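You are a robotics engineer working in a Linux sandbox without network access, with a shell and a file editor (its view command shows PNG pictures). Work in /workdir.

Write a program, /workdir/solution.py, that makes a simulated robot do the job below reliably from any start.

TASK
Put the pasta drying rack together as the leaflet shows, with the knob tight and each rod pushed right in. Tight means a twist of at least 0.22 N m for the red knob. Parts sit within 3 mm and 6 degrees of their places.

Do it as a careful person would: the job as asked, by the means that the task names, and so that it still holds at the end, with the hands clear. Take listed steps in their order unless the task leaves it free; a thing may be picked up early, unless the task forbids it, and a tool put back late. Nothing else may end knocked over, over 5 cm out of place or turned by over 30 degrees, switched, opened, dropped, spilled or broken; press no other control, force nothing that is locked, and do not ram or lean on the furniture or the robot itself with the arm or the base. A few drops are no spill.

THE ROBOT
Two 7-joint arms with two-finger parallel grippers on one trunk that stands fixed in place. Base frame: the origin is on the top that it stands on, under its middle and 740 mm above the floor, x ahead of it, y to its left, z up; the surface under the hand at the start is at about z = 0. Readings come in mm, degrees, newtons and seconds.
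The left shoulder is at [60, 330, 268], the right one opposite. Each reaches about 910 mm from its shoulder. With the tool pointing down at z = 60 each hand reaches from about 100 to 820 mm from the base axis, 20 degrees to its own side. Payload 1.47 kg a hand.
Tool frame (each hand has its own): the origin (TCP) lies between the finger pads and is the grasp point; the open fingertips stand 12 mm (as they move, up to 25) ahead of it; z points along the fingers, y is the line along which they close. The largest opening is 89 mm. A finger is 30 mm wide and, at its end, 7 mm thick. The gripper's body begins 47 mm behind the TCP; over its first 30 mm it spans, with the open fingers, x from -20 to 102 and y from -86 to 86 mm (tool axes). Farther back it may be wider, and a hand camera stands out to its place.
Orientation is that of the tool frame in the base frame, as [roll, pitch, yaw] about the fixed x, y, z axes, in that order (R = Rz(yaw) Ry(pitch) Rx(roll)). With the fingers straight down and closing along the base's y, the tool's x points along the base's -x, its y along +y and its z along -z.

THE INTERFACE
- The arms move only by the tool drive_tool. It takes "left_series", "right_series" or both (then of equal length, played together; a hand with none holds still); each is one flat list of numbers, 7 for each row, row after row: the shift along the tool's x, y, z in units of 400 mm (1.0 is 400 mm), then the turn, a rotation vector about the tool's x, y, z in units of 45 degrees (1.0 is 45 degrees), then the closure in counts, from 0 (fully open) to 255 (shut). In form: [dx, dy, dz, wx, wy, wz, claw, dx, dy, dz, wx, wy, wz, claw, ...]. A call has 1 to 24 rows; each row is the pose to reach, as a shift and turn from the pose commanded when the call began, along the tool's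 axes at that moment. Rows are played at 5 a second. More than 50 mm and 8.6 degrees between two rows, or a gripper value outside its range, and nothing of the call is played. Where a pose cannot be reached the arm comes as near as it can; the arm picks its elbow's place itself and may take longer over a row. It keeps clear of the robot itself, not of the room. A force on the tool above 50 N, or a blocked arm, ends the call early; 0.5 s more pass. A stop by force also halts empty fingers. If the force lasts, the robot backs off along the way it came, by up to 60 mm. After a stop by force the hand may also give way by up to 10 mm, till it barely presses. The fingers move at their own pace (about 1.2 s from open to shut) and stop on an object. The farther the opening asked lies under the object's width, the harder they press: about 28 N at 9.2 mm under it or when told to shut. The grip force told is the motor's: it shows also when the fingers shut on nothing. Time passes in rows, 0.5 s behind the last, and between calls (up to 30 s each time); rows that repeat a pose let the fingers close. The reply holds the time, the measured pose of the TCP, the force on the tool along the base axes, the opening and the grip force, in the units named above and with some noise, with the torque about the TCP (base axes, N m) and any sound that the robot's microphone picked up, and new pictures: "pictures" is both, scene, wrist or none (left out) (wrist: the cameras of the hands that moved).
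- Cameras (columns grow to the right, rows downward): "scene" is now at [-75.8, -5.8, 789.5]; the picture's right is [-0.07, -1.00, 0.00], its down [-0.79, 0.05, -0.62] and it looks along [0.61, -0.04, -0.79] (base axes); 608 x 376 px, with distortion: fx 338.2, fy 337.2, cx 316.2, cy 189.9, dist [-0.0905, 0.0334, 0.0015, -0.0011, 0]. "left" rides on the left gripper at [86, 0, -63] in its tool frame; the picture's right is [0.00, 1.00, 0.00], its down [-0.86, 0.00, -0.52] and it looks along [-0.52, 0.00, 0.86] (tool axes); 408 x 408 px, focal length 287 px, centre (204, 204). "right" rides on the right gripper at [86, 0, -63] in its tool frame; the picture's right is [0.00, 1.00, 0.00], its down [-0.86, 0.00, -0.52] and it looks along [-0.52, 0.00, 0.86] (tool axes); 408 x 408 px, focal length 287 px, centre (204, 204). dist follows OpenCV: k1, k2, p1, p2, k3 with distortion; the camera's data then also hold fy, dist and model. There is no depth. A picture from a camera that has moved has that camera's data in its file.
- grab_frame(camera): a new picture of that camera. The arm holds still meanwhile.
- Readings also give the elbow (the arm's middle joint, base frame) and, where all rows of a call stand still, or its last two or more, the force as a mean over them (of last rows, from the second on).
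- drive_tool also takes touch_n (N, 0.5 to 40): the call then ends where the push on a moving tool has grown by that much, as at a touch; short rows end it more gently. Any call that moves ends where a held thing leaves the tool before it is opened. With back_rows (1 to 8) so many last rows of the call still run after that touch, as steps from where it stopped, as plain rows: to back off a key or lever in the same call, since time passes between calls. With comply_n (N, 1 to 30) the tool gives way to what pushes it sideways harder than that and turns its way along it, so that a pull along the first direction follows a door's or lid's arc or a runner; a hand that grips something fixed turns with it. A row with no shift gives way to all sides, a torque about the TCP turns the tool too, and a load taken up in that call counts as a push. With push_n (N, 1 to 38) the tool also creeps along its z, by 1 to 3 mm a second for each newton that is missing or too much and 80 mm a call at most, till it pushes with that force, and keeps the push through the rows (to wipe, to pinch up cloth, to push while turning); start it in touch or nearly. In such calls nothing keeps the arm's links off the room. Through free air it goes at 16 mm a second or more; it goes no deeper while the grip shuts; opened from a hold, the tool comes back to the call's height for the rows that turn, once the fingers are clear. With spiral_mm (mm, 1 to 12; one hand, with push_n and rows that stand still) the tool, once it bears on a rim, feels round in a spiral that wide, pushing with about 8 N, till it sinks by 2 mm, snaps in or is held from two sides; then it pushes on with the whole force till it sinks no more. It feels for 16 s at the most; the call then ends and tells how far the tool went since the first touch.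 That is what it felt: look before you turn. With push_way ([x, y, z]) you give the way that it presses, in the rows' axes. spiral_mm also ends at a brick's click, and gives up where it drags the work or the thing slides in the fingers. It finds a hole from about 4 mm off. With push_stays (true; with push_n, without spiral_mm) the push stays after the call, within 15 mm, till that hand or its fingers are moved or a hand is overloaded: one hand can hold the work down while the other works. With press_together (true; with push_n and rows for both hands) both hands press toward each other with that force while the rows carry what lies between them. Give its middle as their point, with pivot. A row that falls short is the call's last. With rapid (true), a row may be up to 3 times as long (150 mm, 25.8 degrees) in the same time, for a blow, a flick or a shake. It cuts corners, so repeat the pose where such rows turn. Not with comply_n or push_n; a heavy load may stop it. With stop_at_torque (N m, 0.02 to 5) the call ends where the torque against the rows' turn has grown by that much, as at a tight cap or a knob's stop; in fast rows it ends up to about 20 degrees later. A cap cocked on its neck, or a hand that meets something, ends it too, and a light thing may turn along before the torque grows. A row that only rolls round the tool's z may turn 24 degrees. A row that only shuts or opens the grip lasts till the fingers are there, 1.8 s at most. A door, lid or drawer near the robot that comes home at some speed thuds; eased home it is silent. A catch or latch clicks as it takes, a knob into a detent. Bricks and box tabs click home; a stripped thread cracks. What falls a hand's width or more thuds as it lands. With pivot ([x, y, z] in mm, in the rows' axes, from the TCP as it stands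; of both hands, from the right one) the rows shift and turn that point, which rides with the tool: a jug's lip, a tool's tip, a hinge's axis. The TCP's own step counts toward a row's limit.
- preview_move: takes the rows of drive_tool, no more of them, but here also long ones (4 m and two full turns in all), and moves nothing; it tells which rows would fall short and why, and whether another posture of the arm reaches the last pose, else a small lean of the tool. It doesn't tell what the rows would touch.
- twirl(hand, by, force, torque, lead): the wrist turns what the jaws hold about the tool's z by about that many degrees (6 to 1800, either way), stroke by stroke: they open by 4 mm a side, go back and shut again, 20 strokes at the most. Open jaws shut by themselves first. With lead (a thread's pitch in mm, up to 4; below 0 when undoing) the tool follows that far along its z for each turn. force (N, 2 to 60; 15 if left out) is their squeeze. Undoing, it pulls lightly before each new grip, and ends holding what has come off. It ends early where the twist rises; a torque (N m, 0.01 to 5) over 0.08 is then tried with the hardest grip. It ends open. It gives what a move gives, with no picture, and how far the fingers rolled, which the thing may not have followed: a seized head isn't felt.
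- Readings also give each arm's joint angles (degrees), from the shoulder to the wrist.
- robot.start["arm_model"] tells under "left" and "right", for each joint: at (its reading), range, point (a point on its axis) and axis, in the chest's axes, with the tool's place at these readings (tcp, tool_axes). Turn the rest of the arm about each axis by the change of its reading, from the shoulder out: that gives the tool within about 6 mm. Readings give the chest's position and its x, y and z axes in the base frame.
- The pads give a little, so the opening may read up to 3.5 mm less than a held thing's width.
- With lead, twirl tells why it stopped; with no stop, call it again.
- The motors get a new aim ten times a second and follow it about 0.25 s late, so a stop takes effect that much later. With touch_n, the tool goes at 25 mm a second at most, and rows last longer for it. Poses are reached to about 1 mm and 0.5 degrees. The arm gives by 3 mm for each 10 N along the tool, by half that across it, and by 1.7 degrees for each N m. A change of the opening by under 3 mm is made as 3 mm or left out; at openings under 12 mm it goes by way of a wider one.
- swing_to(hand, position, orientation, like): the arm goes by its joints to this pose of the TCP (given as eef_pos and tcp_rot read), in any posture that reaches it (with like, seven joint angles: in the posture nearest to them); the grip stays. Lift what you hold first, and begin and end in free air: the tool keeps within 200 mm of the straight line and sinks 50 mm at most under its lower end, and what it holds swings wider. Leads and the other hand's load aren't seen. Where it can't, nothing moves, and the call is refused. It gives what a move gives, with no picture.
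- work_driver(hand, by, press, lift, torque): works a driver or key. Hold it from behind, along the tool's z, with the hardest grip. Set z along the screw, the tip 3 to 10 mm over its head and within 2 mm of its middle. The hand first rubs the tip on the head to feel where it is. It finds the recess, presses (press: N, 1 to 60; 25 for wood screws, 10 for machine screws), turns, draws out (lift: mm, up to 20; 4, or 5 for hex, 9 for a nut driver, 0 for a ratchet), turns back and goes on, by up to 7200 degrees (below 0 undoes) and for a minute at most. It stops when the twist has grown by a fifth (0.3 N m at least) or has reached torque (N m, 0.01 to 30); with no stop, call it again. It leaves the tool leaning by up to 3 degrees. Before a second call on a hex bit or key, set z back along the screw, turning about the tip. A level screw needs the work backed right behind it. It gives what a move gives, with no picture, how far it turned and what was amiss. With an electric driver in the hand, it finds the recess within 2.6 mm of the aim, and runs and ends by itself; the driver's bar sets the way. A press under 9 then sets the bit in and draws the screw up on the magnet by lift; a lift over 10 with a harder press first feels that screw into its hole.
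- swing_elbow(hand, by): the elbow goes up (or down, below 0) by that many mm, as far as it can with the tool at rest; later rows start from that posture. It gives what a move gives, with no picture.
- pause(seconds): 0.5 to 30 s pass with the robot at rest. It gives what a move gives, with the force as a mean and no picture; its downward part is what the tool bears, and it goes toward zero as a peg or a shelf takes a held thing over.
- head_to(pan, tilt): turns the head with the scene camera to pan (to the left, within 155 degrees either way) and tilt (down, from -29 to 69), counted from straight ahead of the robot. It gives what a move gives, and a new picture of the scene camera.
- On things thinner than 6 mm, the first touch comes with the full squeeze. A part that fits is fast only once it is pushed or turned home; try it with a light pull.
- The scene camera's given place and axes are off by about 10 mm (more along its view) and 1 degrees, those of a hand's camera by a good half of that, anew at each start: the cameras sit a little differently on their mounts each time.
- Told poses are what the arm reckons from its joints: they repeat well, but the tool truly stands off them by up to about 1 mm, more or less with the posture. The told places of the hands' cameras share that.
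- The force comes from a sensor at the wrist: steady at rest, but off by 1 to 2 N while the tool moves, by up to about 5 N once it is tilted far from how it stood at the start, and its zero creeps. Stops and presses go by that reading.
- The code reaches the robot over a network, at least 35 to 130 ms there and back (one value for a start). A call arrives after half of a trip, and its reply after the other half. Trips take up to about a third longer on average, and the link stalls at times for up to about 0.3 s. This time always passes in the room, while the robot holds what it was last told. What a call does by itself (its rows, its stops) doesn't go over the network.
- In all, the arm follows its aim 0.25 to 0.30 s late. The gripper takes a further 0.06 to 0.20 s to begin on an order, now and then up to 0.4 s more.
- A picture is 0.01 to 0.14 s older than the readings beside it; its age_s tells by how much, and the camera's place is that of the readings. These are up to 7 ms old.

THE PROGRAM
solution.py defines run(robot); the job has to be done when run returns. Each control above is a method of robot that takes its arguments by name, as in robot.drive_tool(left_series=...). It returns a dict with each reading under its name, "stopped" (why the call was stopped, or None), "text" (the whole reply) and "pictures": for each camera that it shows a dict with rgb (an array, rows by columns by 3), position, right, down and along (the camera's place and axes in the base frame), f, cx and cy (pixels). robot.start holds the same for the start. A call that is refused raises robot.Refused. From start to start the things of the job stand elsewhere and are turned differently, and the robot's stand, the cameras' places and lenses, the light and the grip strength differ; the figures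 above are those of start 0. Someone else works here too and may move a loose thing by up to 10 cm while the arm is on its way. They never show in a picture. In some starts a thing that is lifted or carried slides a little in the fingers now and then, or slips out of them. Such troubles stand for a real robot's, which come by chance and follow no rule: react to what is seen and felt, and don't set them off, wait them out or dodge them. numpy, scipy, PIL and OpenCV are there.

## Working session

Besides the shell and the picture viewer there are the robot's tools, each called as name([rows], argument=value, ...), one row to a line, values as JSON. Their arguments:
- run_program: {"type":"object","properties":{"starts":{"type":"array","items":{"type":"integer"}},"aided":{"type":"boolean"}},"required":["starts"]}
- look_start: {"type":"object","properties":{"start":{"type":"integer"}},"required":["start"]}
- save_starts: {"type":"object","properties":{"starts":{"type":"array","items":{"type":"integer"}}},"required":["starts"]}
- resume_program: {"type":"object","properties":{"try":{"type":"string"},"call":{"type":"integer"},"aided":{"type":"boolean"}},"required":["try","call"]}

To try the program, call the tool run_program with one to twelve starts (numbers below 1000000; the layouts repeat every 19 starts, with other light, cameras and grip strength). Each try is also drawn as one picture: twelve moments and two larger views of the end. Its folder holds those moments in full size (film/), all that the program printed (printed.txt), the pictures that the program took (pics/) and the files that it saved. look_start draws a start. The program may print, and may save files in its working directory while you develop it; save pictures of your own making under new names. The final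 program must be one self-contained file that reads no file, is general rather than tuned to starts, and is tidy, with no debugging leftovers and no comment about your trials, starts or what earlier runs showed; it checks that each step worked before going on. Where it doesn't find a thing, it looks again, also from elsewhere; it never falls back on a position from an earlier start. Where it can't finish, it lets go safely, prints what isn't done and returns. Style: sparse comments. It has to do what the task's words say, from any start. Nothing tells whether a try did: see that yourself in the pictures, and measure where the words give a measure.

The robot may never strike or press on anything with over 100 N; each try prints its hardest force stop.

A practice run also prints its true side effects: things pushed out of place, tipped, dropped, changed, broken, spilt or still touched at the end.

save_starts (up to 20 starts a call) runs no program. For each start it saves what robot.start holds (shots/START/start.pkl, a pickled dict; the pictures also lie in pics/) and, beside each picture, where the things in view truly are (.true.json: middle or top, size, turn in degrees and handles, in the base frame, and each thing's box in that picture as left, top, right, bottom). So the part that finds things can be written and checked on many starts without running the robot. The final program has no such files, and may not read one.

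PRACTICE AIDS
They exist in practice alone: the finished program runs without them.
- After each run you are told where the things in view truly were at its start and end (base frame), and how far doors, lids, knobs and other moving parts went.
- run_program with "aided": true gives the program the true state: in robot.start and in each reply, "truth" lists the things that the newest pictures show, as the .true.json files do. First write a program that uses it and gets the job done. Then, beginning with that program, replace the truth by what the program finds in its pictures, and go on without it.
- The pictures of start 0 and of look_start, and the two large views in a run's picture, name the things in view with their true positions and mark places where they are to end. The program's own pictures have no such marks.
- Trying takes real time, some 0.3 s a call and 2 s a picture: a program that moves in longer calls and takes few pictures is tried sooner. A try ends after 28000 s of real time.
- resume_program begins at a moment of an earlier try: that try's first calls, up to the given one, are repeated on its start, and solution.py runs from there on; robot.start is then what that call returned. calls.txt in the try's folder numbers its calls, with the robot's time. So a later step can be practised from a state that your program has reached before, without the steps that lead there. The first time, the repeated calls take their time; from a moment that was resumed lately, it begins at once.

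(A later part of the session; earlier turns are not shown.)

```bash
cd /workdir; ls bak | tail -5; wc -l src/*.py; cat src/h_survey.py
```

```text
ctx6a
ctx7a
ctx8a
ctx9a
src_282340
    86 src/a_geom.py
   292 src/b_shapes.py
   366 src/c_vision.py
    86 src/d_chain.py
   414 src/e_arm.py
   113 src/f_parts.py
    87 src/g_grasp.py
   205 src/h_survey.py
   348 src/i_handle.py
   392 src/j_build.py
    10 src/z_run.py
  2399 total
# ---------------------------------------------------------------- the survey

def around(azimuth):
    return [azimuth + d for d in (0, 20, -20, 45, -45)]


class Survey(Cell):
    """Finds the things on the table and calibrates the hands' cameras on them."""

    def __init__(self, robot):
        super().__init__(robot)
        self.parts = {part.name: part for part in make_parts()}
        self.rods = [part for part in self.parts.values() if part.name.startswith('rod')]
        self.leaflet, self.trays, self.casts = Body('leaflet', leaflet_shape()), [], {}

    @property
    def area(self):
        """Corners of the table's stretch in front of the leaflet."""
        return apply(self.leaflet.T, [(x, y, 0) for x in (-30, 490) for y in (-640, 640)])

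    @property
    def ahead(self):
        return heading(self.leaflet.T[:3, 0])

    @property
    def enough(self):
        """The share of a part's edges that has to show; less after a mishap, in case the light is poor."""
        return max(0.52 - 0.02 * self.dither, 0.42)

    def to_edge(self, points):
        """How far the points are from the table's far edge, which runs close behind the trays."""
        trays = [tray.T[:3, 3] for tray in self.trays] or [apply(self.leaflet.T, (210, 0, 0))]
        return (np.mean(trays, 0) - points) @ self.leaflet.T[:3, 0] + TRAY_HALF[1] + 30

    def add(self, body):
        if body not in self.bodies:
            self.bodies.append(body)

    def look_at(self, arm, target, distance, azimuths, tilts):
        """A picture of the target from the first azimuth and tilt, or as near to them as the arm gets."""
        ways = [(a, t) for a in azimuths for t in tilts]
        costs = [abs(wrap(a - azimuths[0])) / 40 + abs(t - tilts[0]) / 15 for a, t in ways]
        options = arm.postures([[gaze(target, distance, a, t)] for a, t in ways], costs, arm.room(other=[]), 20)
        try:
            arm.follow(options, alone=True)
        except Failed:
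            return []
        return [self.look(arm.hand)]

    def find_leaflet(self):
        for pan, tilt in ((0, 57), (0, 66), (-25, 57), (25, 57)):
            view = self.view(self.call('head_to', pan=pan, tilt=tilt)['pictures']['scene'])
            found = []
            for _, self.leaflet.T in Ground([view], [(-100, -500), (800, 500)], 8).scan(self.leaflet.shape, np.eye(4), 360, 4):
                found.append((locate([view], self.leaflet, (12, 12, 1, 0.1, 0.1, 2), [], [(8, 1)], 600), self.leaflet.T))
            score, self.leaflet.T = max(found, key=lambda f: f[0])
            note('leaflet', round(score, 2), self.leaflet.T[:3, 3])  #DEV
            if score > 0.6:
                return self.add(self.leaflet)
        raise Failed('the leaflet was not found')

    def measure_leaflet(self):
        """The upper arms pass close over the leaflet's stand, so a hand's camera tells where exactly it is."""
        middle, rough = apply(self.leaflet.T, (-77, 0, 134)), self.leaflet.T
        views = self.look_at(self.arms['left'], middle, 400, around(self.ahead + 180), (35, 20, 50))
        score = locate(views, self.leaflet, (12, 12, 0.5, 0.1, 0.1, 1.2), [], tries=3000)
        note(f'leaflet close {score:.2f}', gap(self.leaflet.T, rough))  #DEV
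        if score < 0.5:
            self.leaflet.T = rough

    def overview(self, arm, across, from_behind):
        target = apply(self.leaflet.T, (260 if from_behind else 210, across, 0))
        tilts = (8, 20, -5, -20) if from_behind else (15, 30, 45)
        return self.look_at(arm, target, 400, around(self.ahead + 180 * from_behind), tilts)

    def calibrate(self, views):
        """Takes pictures of the notched foot from several sides and corrects the cameras' mounts by them."""
        foot, close = self.parts['notched foot'], []
        for view in views[::-1]:
            if search(foot, [view], Ground([view], self.area, 3, [self.leaflet]), [self.leaflet], {}, (6, 0.5), 3):
                break
        else:
            return None
        self.add(foot)
        for arm in self.arms.values():
            for distance, azimuth, tilts in ((300, 0, (30, 45)), (220, 90, (45, 30, 55)), (270, 180, (30, 15, 45, 0))):
                close += self.look_at(arm, foot.T[:3, 3], distance, around(self.ahead - arm.chain.side * azimuth), tilts)
        rough, starts = foot.T, []
        for view in close:
            foot.T = rough
            locate([view], foot, (7, 7, 5, 0.5, 0.5, 1), self.bodies, tries=2000)
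            starts.append(rough @ inv(foot.T) @ view.camera)
        foot.T, mounts = rough, dict(self.mounts)
        flat = {foot: upright(*rough[:2, 3], 0, heading(rough[:3, 0]))}
        fit(close, {foot: (8, 8, 0.7, 0.1, 0.1, 3)}, self.bodies, [(0.4, 0.08)] * len(close), (3, 2, 2, 2), flat, mounts, starts)
        good = [view.hand for view, camera in zip(close, starts)
                if support([view], foot, self.bodies, [camera]).share > self.enough
                and apart(camera @ inv(view.camera) @ foot.T, foot.T)[0] < 2 + self.dither]
        note('calibration', np.array([(support([v], foot, self.bodies, [c]).share, apart(c @ inv(v.camera) @ foot.T, foot.T)[0]) for v, c in zip(close, starts)]).T.ravel())  #DEV
        if len(good) < len(close) or min(good.count(hand) for hand in HANDS) < 2:
            return None
        self.mounts = mounts
        for view in views:
            view.camera = view.tools[view.hand] @ mounts[view.hand]
        for hand in HANDS:
            tints = [view.tint(foot, self.bodies) for view in close + views if view.hand == hand]
            self.casts[hand] = np.median([tint[0] for tint in tints if tint is not None] or [-0.13])
        return close

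    def find_trays(self, views):
        found = []
        for _, T in Ground(views, self.area, 6, [self.leaflet]).scan(tray_shape(), np.eye(4), 180, 5):
            tray = Body('tray', tray_shape(), T)
            found.append((locate(views, tray, (5, 5, 0.5, 0.1, 0.1, 1.5), [self.leaflet], tries=400), tray))
        self.trays = [tray for score, tray in sorted(found, key=lambda f: -f[0])[:2] if score > 0.65]
        self.bodies += self.trays

    def find_row(self, views):
        """Finds the rods' rails, then a rod in each of their slots."""
        row = Body('row', row_shape())
        row.T = Ground(views, self.area, 4, [self.leaflet]).scan(row.shape, np.eye(4), 180, 1)[0][1]
        if locate(views, row, (4, 4, 0.5, 0.1, 0.1, 1), [], tries=400) < 0.4:
            return
        slots = []
        for y in np.r_[ROD_ROW[0] - 38, ROD_ROW, ROD_ROW[-1] + 38]:
            rod = Body('rod', self.rods[0].shape, row.T @ shift(0, y, 27) @ turn(EY, 90))
            near = best_views(views, rod, self.bodies, 3)
            slots.append((locate(near, rod, (3, 3, 0.5, 0.3, 0.3, 0.7), self.bodies, tries=300), rod.T))
        first = int(np.argmax([sum(score for score, _ in slots[k:k + 8]) for k in range(3)]))
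        note('slots', [round(score, 2) for score, _ in slots])  #DEV
        self.add(Body('rails', props_shape((-42, 42), 4.5, 145, 29), row.T @ shift(y=38 * (first - 1))))
        for rod, (score, T) in zip(self.rods, slots[first:]):
            if score > 0.45:
                rod.T = T
                self.add(rod)

    def find_parts(self, views):
        grounds = {cell: Ground(views, self.area, cell, [self.leaflet], self.trays) for cell in (2, 3)}
        for part in self.parts.values():
            if part not in self.bodies and part not in self.rods:
                score = search(part, views, grounds[3 if part.shape.radius > 100 else 2], self.bodies, self.casts)
                note(part.name, round(score, 2))  #DEV
                if score:
                    self.add(part)

    def add_props(self):
        """The cradle and the pedestal stay behind on the tray when their parts are taken."""
        post, washer = self.parts['post'], self.parts['washer']
        if post in self.bodies and post.T[2, 3] > 31:
            self.add(Body('cradle', props_shape((50, 133), 6, 21, 38), upright(*post.T[:2, 3], 0, heading(post.T[:3, 2]))))
        if washer in self.bodies and washer.T[2, 3] > 15:
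            self.add(Body('pedestal', props_shape((0,), 6, 6, 18), upright(*washer.T[:2, 3], 0)))

    def survey(self):
        self.bodies = []
        self.find_leaflet()
        views = [view for across in (300, 0) for arm in self.arms.values() for view in self.overview(arm, arm.chain.side * across, False)]
        for _ in range(3):
            close = self.calibrate(views)
            if close:
                break
            views += [view for arm in self.arms.values() for view in self.overview(arm, 0, False)]
        else:
            raise Failed('the cameras could not be calibrated on the notched foot')
        views += close + [view for arm in self.arms.values() for view in self.overview(arm, arm.chain.side * 300, True)]
        self.find_trays(views)
        self.find_row(views)
        self.find_parts(views)
        doubts = {body: (2, 2, 1.5, 1, 1, 1.5) for body in self.bodies if body in self.parts.values() and body not in self.rods}
        doubts.update({tray: (2, 2, 0.5, 0.05, 0.05, 0.5) for tray in self.trays})
        fit(views, doubts, self.bodies, [(0.4, 0.08)] * len(views), (2, 2), mounts=self.mounts)
        self.add_props()
        self.measure_leaflet()

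    def eye_for(self, spot):
        return min(self.arms.values(), key=lambda a: np.linalg.norm(a.chain.shoulder - spot) + 500 * (a.load is not None))

    def look_closely(self, part, views):
        """Adds two views from across the part's length, which tell its height and tilt. Returns whether it is there."""
        middle, across, others = apply(part.T, part.shape.middle), heading(part.T[:3, 2]) + 90, [b for b in self.bodies if b is not part]
        for azimuth in (across, across + 180):
            views += self.look_at(self.eye_for(middle), middle, 260, around(azimuth), (35, 20, 50))
        near = best_views(views, part, others, 4)
        rough = part.T  #DEV
        score = locate(near, part, (4, 4, 5, 5, 5, 5), others, [(0.7, 0.12)] * len(near))
        note(f' closely {score:.2f}', gap(part.T, rough))  #DEV
        if part.slender:
            part.T = part.T @ turn(EZ, heading(-part.T[2, :3]))
        return score > self.enough + 0.08 and not runs_on(near, part, others)

    def find_again(self, part):
        """Looks for a part round its last known place, then all over the table."""
        spots = [] if part.T is None else [apply(part.T, part.shape.middle) * [1, 1, 0]]
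        spots += [apply(self.leaflet.T, (x, y, 0)) for x in (310, 110) for y in (-150, 150, -420, 420)]
        loose, views = [body for body in self.bodies if body.seat is None], []
        for spot in spots:
            arm = self.eye_for(spot)
            outward = heading(spot - arm.chain.shoulder)
            views += self.look_at(arm, spot, 330, around(outward), (20, 35, 50))
            views += self.look_at(arm, spot, 330, around(outward + 180), (15, 0, -15, -30))
            score = search(part, views, Ground(views, [spot - 260, spot + 260], 2, loose, self.trays), self.bodies, self.casts)
            note(f'find {part.name} at', spot, f'{score:.2f}', *([part.T[:3, 3], part.T[:3, 2]] if score else []))  #DEV
            if score and self.look_closely(part, views):
                return self.add(part)
        raise Failed(f'the {part.name} was not found')
```

```bash
cd /workdir; cat src/i_handle.py
```

```text
# ---------------------------------------------------------------- taking and placing

HOVER = 65.0
IN_HAND, SLID, SWUNG = (1.5, 0.5, 1.5, 1.0, 2.5, 1.5), (5, 0.7, 5, 1.5, 9, 2), (10, 1, 10, 2.5, 10, 2.5)
RACK_DOUBT = (2.5, 2.5, 0.8, 0.3, 0.3, 2)
Way = namedtuple('Way', 'cost grasp track lying')


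def trust_first(views):
    """Slacks that let the other views stand off the first, since each arm is a little off its told pose."""
    return [(0.25, 0.08)] + [(1.0, 0.15)] * (len(views) - 1)


class Handler(Survey):
    """Takes parts, carries them and feels them into their places."""

    @property
    def rack(self):
        """The mounted parts but for the rods, each after its base."""
        return [part for part in self.parts.values() if part.seat is not None and part not in self.rods]

    def either_arm(self, part):
        return [(arm, part) for arm in self.arms.values()]

    def reach_costs(self, arm, part, grasps, seats, away):
        """For each grasp, the least cost of holding the part at one of the seats and away from it."""
        tools = [seat @ g.T for g in grasps for seat in seats]
        room = arm.room(gripper_balls(grasps[0].width + 8, grasps[0].width), [part], [])
        costs = np.full(len(grasps), np.inf)
        for cost, k, _ in arm.postures([[shift(*away) @ T, T] for T in tools], np.zeros(len(tools)), room, 1.0, 0)[::-1]:
            costs[k // len(seats)] = cost
        return costs

    def ways_to_take(self, arm, part, seats, away):
        """The ways of taking the part so that it can be brought to a seat, best first."""
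        ways = []
        for kind in dict.fromkeys((g.opening, g.width) for g in part.grasps):
            picks = [(g, part.T @ flip) for g in part.grasps for flip in part.flips]
            picks = [(g, T) for g, T in picks if (g.opening, g.width) == kind and (T @ g.T)[2, 2] < -0.3]
            if not picks or (ways and self.dither < 3):
                continue
            routes = [[T @ g.T @ shift(z=-HOVER), T @ g.T, shift(z=40) @ T @ g.T] for g, T in picks]
            options = arm.postures(routes, [g.cost for g, _ in picks], arm.room(gripper_balls(*kind), [part], []), 1.0, 0.5)
            numbers = list(dict.fromkeys(k for _, k, _ in options))[:40]
            if numbers:
                later = dict(zip(numbers, self.reach_costs(arm, part, [picks[k][0] for k in numbers], seats, away)))
                ways += [Way(cost + later[k], picks[k][0], track, picks[k][1]) for cost, k, track in options if later.get(k, np.inf) < np.inf]
        return sorted(ways, key=lambda way: way.cost)

    def take(self, choices, seats, away):
        """Picks up a part by the best of the choices (arm, part), a fallen part first. Returns the arm."""
        for arm in self.arms.values():
            if arm.load:
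                return arm
        plans = [(arm, part, self.ways_to_take(arm, part, seats, away)) for arm, part in choices]
        plans = [plan for plan in plans if plan[2]]
        if not plans:
            raise Failed(f'the {choices[0][1].name} cannot be reached')
        arm, part, ways = min(plans, key=lambda p: (p[1].origin is None, p[2][0].cost + p[0].distance(p[1]) / 100))
        arm.open_to(ways[0].grasp.opening)
        way = arm.follow(ways, alone=True)
        grasp, part.T = way.grasp, way.lying
        if grasp.opening != ways[0].grasp.opening:
            arm.open_to(grasp.opening)
        score = locate([self.look(arm.hand)], part, (1.5, 1.5, 0.6, 1, 1, 2), self.bodies, tries=600)
        note(f'take {part.name}: {arm.hand} cost {way.cost:.1f} w{grasp.width} tilt {180 - lean(arm.T):.0f} seen {score:.2f}', gap(part.T, way.lying))  #DEV
        if score < self.enough:
            raise self.lose(part)
        goal = part.T @ grasp.T
        arm.drive(goal @ shift(z=-45))
        blocked = arm.drive(goal, 5, touch_n=5) and apart(arm.T, goal)[0] > 2.5
        if blocked or not self.still_there(arm, part):
            note('touched on the way', blocked, gap(arm.T, goal))  #DEV
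            arm.drive(goal @ shift(z=-HOVER))
            raise self.lose(part)
        if grasp.grazing:
            arm.slide(-5 * EZ, 1, touch_n=3)
            note(' grazed', bool(self.state['stopped']), gap(arm.T, goal), arm.force)  #DEV
            if arm.force[2] > 10:
                arm.slide(2.5 * EZ)
        arm.open_to(0)
        part.origin, part.T, part.hand, part.held_width = part.T, inv(arm.T) @ part.T, arm.hand, grasp.width
        arm.check_hold()
        arm.slide(40 * EZ, 10)
        if self.see_load(arm, [self.look(arm.hand)]) < self.enough - 0.05:
            arm.slide(-40 * EZ, 5, touch_n=4)
            arm.let_go()
            raise self.lose(part)
        if self.rack:
            self.carry_in(arm)
        return arm

    def carry_in(self, arm):
        """Carries the load to the rack's side before it is raised, which keeps it from the table's edge."""
        part, axes = arm.load, self.leaflet.T[:3, :3]
        x, y, _ = (apply(part.at(self.tools), part.shape.middle) - self.rack[0].T[:3, 3]) @ axes
        arm.slide_clear([axes @ (-max(x, 0), np.sign(y) * (130 + part.shape.radius) - y, rise) for rise in (15, 40, 70)])
        note(' carried to', arm.T[:3, 3])  #DEV

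    def still_there(self, arm, part):
        """Whether the part lies between the open fingers as planned."""
        planned = part.T
        score = locate([self.look(arm.hand)], part, (1.2, 1.2, 0.6, 1, 1, 1.5), self.bodies, tries=400)
        note(f' between the fingers {score:.2f}', gap(part.T, planned))  #DEV
        return score > self.enough - 0.05 and apart(part.T, planned)[0] < 5

    def see_load(self, arm, views):
        """Finds the held part in the fingers, where it may have slid. Returns the share of its edges found."""
        part, before, found = arm.load, arm.load.T, []
        for doubt, tries, toll in ((IN_HAND, 1000, 0), (SLID, 5000, 0.05)):
            part.T = before
            found.append((locate(views, part, doubt, self.bodies, trust_first(views), tries) - toll, part.T))
        score, part.T = max(*found, (self.enough - 0.14, before), key=lambda f: f[0])
        note(f' width {arm.width} in hand {found[0][0]:.2f} {found[1][0]:.2f}', gap(part.T, before))  #DEV
        return score

    def check_load(self, arm, views):
        """Finds the held part in the fingers. If it has all but slipped out, or cannot be seen, it is put back."""
        part, before = arm.load, arm.load.T
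        score = self.see_load(arm, views)
        if score > self.enough:
            return
        near, pads = part.T, shift(z=finger_tip(arm.width) - 9)
        found = [(max(score + 0.1, self.enough), near)]
        for angle in range(-90, 91, 30):
            for length in range(-75, 76, 30) if part.slender else [0]:
                part.T = pads @ turn(EY, angle) @ inv(pads) @ before @ shift(z=length)
                found.append((locate(views, part, SWUNG, self.bodies, trust_first(views), 1500), part.T))
        part.T = max(found, key=lambda f: f[0])[1]
        note(' wide', np.sort([f[0] for f in found[1:]])[::-1][:6], gap(part.T, before))  #DEV
        if score < self.enough - 0.12 or not np.allclose(part.T, near):
            self.withdraw(arm)
            raise self.put_back(arm)

    def withdraw(self, arm):
        """Draws a load that has slid away from the rack, lengthwise, and looks whether it has shifted the rack."""
        hang = unit(arm.T[:3, 3] - apply(arm.load.at(self.tools), arm.load.shape.middle) + 5 * EZ)
        arm.slide_clear([130 * hang, 130 * unit(hang + EZ), 130 * EZ])
        if arm.other.claw == 255:
            arm.other.let_go()
        with suppress(Failed):
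            self.find_rack()

    def bring(self, arm, seats, heights):
        """Carries the part to above the lowest seat that suits the arm. Returns that seat's number and the postures."""
        routes = [[shift(z=z) @ seat @ inv(arm.load.T) for z in heights] for seat in seats]
        room = arm.room(gripper_balls(arm.width + 8, arm.width), other=[])
        options = arm.postures(routes, [apply(seat, arm.load.shape.middle)[2] / 5 for seat in seats], room, -1.0)
        return arm.follow(options, alone=True)[1:]

    def put_down(self, arm, places):
        part = arm.load
        place = places[self.bring(arm, places, (45, 3))[0]]
        self.see_load(arm, [self.look(arm.hand)])
        if not arm.drive(shift(z=12) @ place @ inv(part.T), 6, touch_n=5):
            arm.slide(-18 * EZ, 2, touch_n=3)
        note(' put down', gap(part.at(self.tools), place))  #DEV
        arm.let_go()

    def put_back(self, arm):
        """Lays the load down where it came from, aslant if need be, to be taken afresh. Gives the exception that says so."""
        part = arm.load
        lying = [part.origin @ flip @ turn(EY, tilt) for tilt in (0, 20, -20, 40, -40) for flip in part.flips]
        bottoms = [apply(T, part.shape.skin)[:, 2].min() for T in lying]
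        lying = [shift(z=bottoms[0] - bottom + lift) @ T for T, bottom in zip(lying, bottoms) for lift in (0, 15, 35)]
        self.put_down(arm, [T @ twin for T in lying for twin in part.twins])
        return self.lose(part)

    def tip_over(self, part):
        """Lays a part that has landed on its head on its side, to be taken afresh. Gives the exception that says so."""
        spots = [apply(T, part.shape.middle) for T in (part.origin, part.at(self.tools)) if T is not None]
        lying = [resting(part.shape, turn(EY, 90) @ spin, lift=4)[0] for spin in spins(8)]
        places = [upright(*spot[:2], floor_at(spot, self.trays), yaw) @ T for spot in spots for yaw in range(0, 360, 60) for T in lying]
        self.put_down(self.take(self.either_arm(part), places, 45 * EZ), places)
        return self.lose(part)

    def blurs(self, arm, poses, track, spot, axis, also=()):
        """For each pose of this arm: how unsure the offset of the other hand's load from the axis would be left.

        The pictures from that pose, from the poses in `also` and from the other hand count."""
        holder, across = arm.other, np.eye(3) - np.outer(axis, axis)
        groups = [holder.load], [b for b in self.rack if np.linalg.norm(apply(b.T, b.shape.middle) - spot) < b.shape.radius + 50]
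        tools = {**self.tools, holder.hand: holder.chain.tcp(track[1])[0]}

        def sharpness(hand, T):
            sight = Sight(HAND_LENS, T @ HAND_CAMERA, hand, {**tools, hand: T}, *self.screens(hand, {**tools, hand: T}, False))
            return np.array([sum(sight.sharpness(b, self.bodies, spot) for b in group) for group in groups])

        known = sharpness(holder.hand, tools[holder.hand]) + sum(sharpness(arm.hand, T) for T in also) + 0.2 * np.eye(3)
        return [np.trace(across @ np.linalg.inv(known + sharpness(arm.hand, T)).sum(0)) for T in poses]

    def watch(self, arm, spot, track, axis=EZ, also=()):
        """Brings this arm's camera to where it best shows the other's load at the spot. Returns the blur left."""
        slants = [(tilt, roll) for tilt in (12, 30, 50, 70) for roll in (0, 180)] + [(85, 0)]
        ways = [(distance, azimuth, *slant) for distance in (180, 250) for azimuth in range(0, 360, 20) for slant in slants]
        poses = [gaze(spot, *way) for way in ways]
        arm.open_to(OPEN)
        options = arm.postures([[T] for T in poses], np.zeros(len(ways)), arm.room(other=track), 10, 0.3)[:300]
        numbers = list({option[1] for option in options})
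        blur = dict(zip(numbers, self.blurs(arm, [poses[k] for k in numbers], track, spot, axis, also)))
        k = arm.follow(sorted(options, key=lambda option: option[0] + 4 * np.log(blur[option[1]])))[1]
        note(f' watch {ways[k]} blur {np.sqrt(blur[k]):.2f}')  #DEV
        return np.sqrt(blur[k])

    def both(self, arm):
        return [self.look(arm.hand), self.look(arm.other.hand)]

    def measure(self, views, extra=None):
        """Fits the rack, and any extra bodies (body: doubt), to the views. Returns the supports.

        The fit starts once from the told cameras and once from where each view by itself shows the rack."""
        foot, results, slacks = self.rack[0], [], trust_first(views)
        doubts = {**{part: part.play for part in self.rack}, **(extra or {})}
        rack = {part: doubt for part, doubt in doubts.items() if part.seat is not None}
        before = {b: b.T for b in doubts}  #DEV
        places, level = {part: part.place for part in rack}, {foot: upright(*foot.T[:3, 3], heading(foot.T[:3, 0]))}
        moves = [foot.T @ inv(hunt([view], foot, RACK_DOUBT, self.bodies, 1500, 1, self.rack[1:])[0]) for view in views]
        for cameras in ([view.camera for view in views], [move @ view.camera for move, view in zip(moves, views)]):
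            for part, place in places.items():
                part.place = place
            shares, visible = np.array(list(fit(views, rack, self.bodies, slacks, (4, 3), level, starts=cameras).values())).T
            results.append((shares @ visible / max(visible.sum(), 1), cameras, {part: part.place for part in rack}))
        score, cameras, places = max(results, key=lambda result: result[0])
        for part, place in places.items():
            part.place = place
        found = fit(views, doubts, self.bodies, slacks, (4, 3, 2), level, starts=cameras)
        note(f'   {"/".join(f"{r[0]:.2f}" for r in results)}/{visible.sum():.0f}:', ' '.join(f'{b.name[:4]} {found[b].share:.2f}' for b in doubts), *[gap(b.T, before[b]) for b in (self.rack[-1], *(extra or ()))][:3])  #DEV
        if score <= 0.42:
            raise Failed('the rack is not where it was')
        return found

    def line_up(self, arm, goal, earlier=()):
        """Brings the held part to the pose that `goal` gives for the rack as last seen, looking again after each move."""
        part, score = arm.load, 0
        for _ in range(5):
            views = [*self.both(arm), *earlier]
            if support(views, part, self.bodies).share < max(score - 0.15, 0.3) or not score:
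                self.check_load(arm, views)
            score = self.measure(views, {part: IN_HAND})[part].share
            if apart(goal(), part.at(self.tools))[0] < 1.8:
                break
            arm.drive(goal() @ inv(part.T), 10)

    def feel_in(self, arm, mouth, point, depth, fit_within, push, dabs):
        """Dabs the held part round the pose where it begins to engage, along its z, till it sinks in by the depth."""
        goal, out, steady = mouth @ inv(arm.load.T), mouth[:3, 2], arm.other.T
        point = apply(arm.load.T, point)
        places = np.mgrid[-3:3.1:0.2, -3:3.1:0.2].reshape(2, -1).T @ mouth[:3, :2].T
        belief = 1 / (1 + (places ** 2).sum(1) / 1.5) ** 2
        near = np.exp(-((places[:, None] - places) ** 2).sum(2) / 0.4)
        scale = fit_within / 0.6
        for _ in range(dabs):
            arm.settle(shift(*(scale * places[(near @ belief).argmax()] + 3 * out)) @ goal, out, point, fit_within / 2)
            aim = apply(arm.T, point) - apply(goal, point)
            if not arm.slide(-(3 + depth) * out, 1.4, touch_n=push):
                return True
            reached = (apply(arm.T, point) - apply(goal, point)) @ out
            note(f'  dab at {reached:.1f}', np.cross(out, np.cross(aim, out)), arm.force, gap(arm.other.T, steady)[:3])  #DEV
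            if reached < -1.2 - depth / 4:
                return True
            belief *= 1 - 0.9 * np.exp(-(np.cross(places - aim / scale, out) ** 2).sum(1) ** 2 / 0.2)
            arm.slide(max(4 - reached, 4) * out)
            if apart(arm.other.T, steady)[0] > 1:
                arm.other.drive(steady)
        arm.slide(15 * out, 10)
        return False

    def team_up(self, arm, options, holds, costs, skip, sweeps=(0,)):
        """The arm goes to its best option that leaves the other a hold on the rack while its wrist rolls by the sweeps.

        Returns the option's number and postures, and the other arm's options."""
        aide, post, plans = arm.other, self.parts['post'], []
        routes = [[post.T @ g.T @ shift(z=-HOVER), post.T @ g.T] for g in holds]
        tool = gripper_balls(holds[0].opening, holds[0].width)
        for cost, k, track in options:
            if len(plans) < 8 and sum(plan[1] == k for plan in plans) < 2:
                taken = [q + sweep * np.eye(7)[6] for q in track for sweep in sweeps]
                helps = aide.postures(routes, costs, aide.room(tool, skip, taken), 5, 0.3)
                if helps:
                    plans.append((cost + helps[0][0], k, track, helps))
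        return arm.follow(sorted(plans, key=lambda plan: plan[0]), alone=True)[1:]

    def take_hold(self, arm, options, holds, earlier):
        """Grips the rack by one of the holds. The earlier view helps to find it."""
        post = self.parts['post']
        arm.open_to(holds[0].opening)
        hold = holds[arm.follow(options)[1]]
        note(' team', arm.other.T[:3, 2], 'aide', arm.T[:3, 2], f'{heading(arm.T[:3, 0]):.0f}')  #DEV
        self.measure([self.look(arm.hand), earlier])
        stopped = arm.drive(post.T @ hold.T, 5, touch_n=4)
        if not stopped:
            arm.settle(post.T @ hold.T, -arm.T[:3, 2], within=0.5)
            arm.open_to(0)
        note(' hold', stopped, arm.width, arm.force)  #DEV
        if stopped or abs(arm.width - hold.width) > 4:
            arm.let_go()
            raise Failed('the rack could not be held')

    # -------- after a mishap

    def view_rack(self):
        free = [arm for arm in self.arms.values() if not arm.load]
        spot, views = apply(self.rack[0].T, (0, 0, 150 if len(self.rack) > 2 else 20)), []
        for arm, aside in zip(free * 2, (50, 50 if len(free) > 1 else 125)):
            views += self.look_at(arm, spot, 320, around(self.ahead - arm.chain.side * aside), (55, 40, 70))
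        return views

    def find_rack(self):
        """Looks at the rack from two sides, and searches for it if it has moved. Returns the views."""
        foot, old, views = self.rack[0], self.rack[0].T, self.view_rack()
        try:
            self.measure(views)
        except Failed:
            foot.T = old
            self.find_again(foot)
            foot.T = min((foot.T @ spin for spin in spins(4)), key=lambda T: apart(T, old)[1])
            views = self.view_rack()
            self.measure(views)
        return views

    def find_part(self, part, views):
        """Looks for a lost part in or over the seat that it was meant for, and on the table."""
        last, best = part.T, (0.45, None)
        if part.aim and np.linalg.norm((last - part.aim[0].T @ part.aim[1])[:3, 3]) < part.aim[2] + 70:
            base, seat, run = part.aim
            for z in np.arange(0, run + 4, 8):
                part.T = base.T @ seat @ shift(z=z)
                score = locate(views, part, (2, 2, 3, 3, 3, 3 if part in self.rods else 25), self.bodies, [(1, 0.15)] * len(views), 2000)
                best = max(best, (score, part.T), key=lambda b: b[0])
            note(f'{part.name} on the rack {best[0]:.2f}', *([] if best[1] is None else [gap(best[1], base.T @ seat)]))  #DEV
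        if best[0] < 0.68:
            try:
                part.T = last
                return self.find_again(part)
            except Failed:
                if best[1] is None:
                    raise
        part.T = best[1]
        self.add(part)

    def recover(self):
        for arm in self.arms.values():
            if not arm.load and arm.claw == 255:
                arm.let_go()
        views = self.find_rack() if self.rack else []
        for part in self.parts.values():
            if part not in self.bodies:
                self.find_part(part, views)
```

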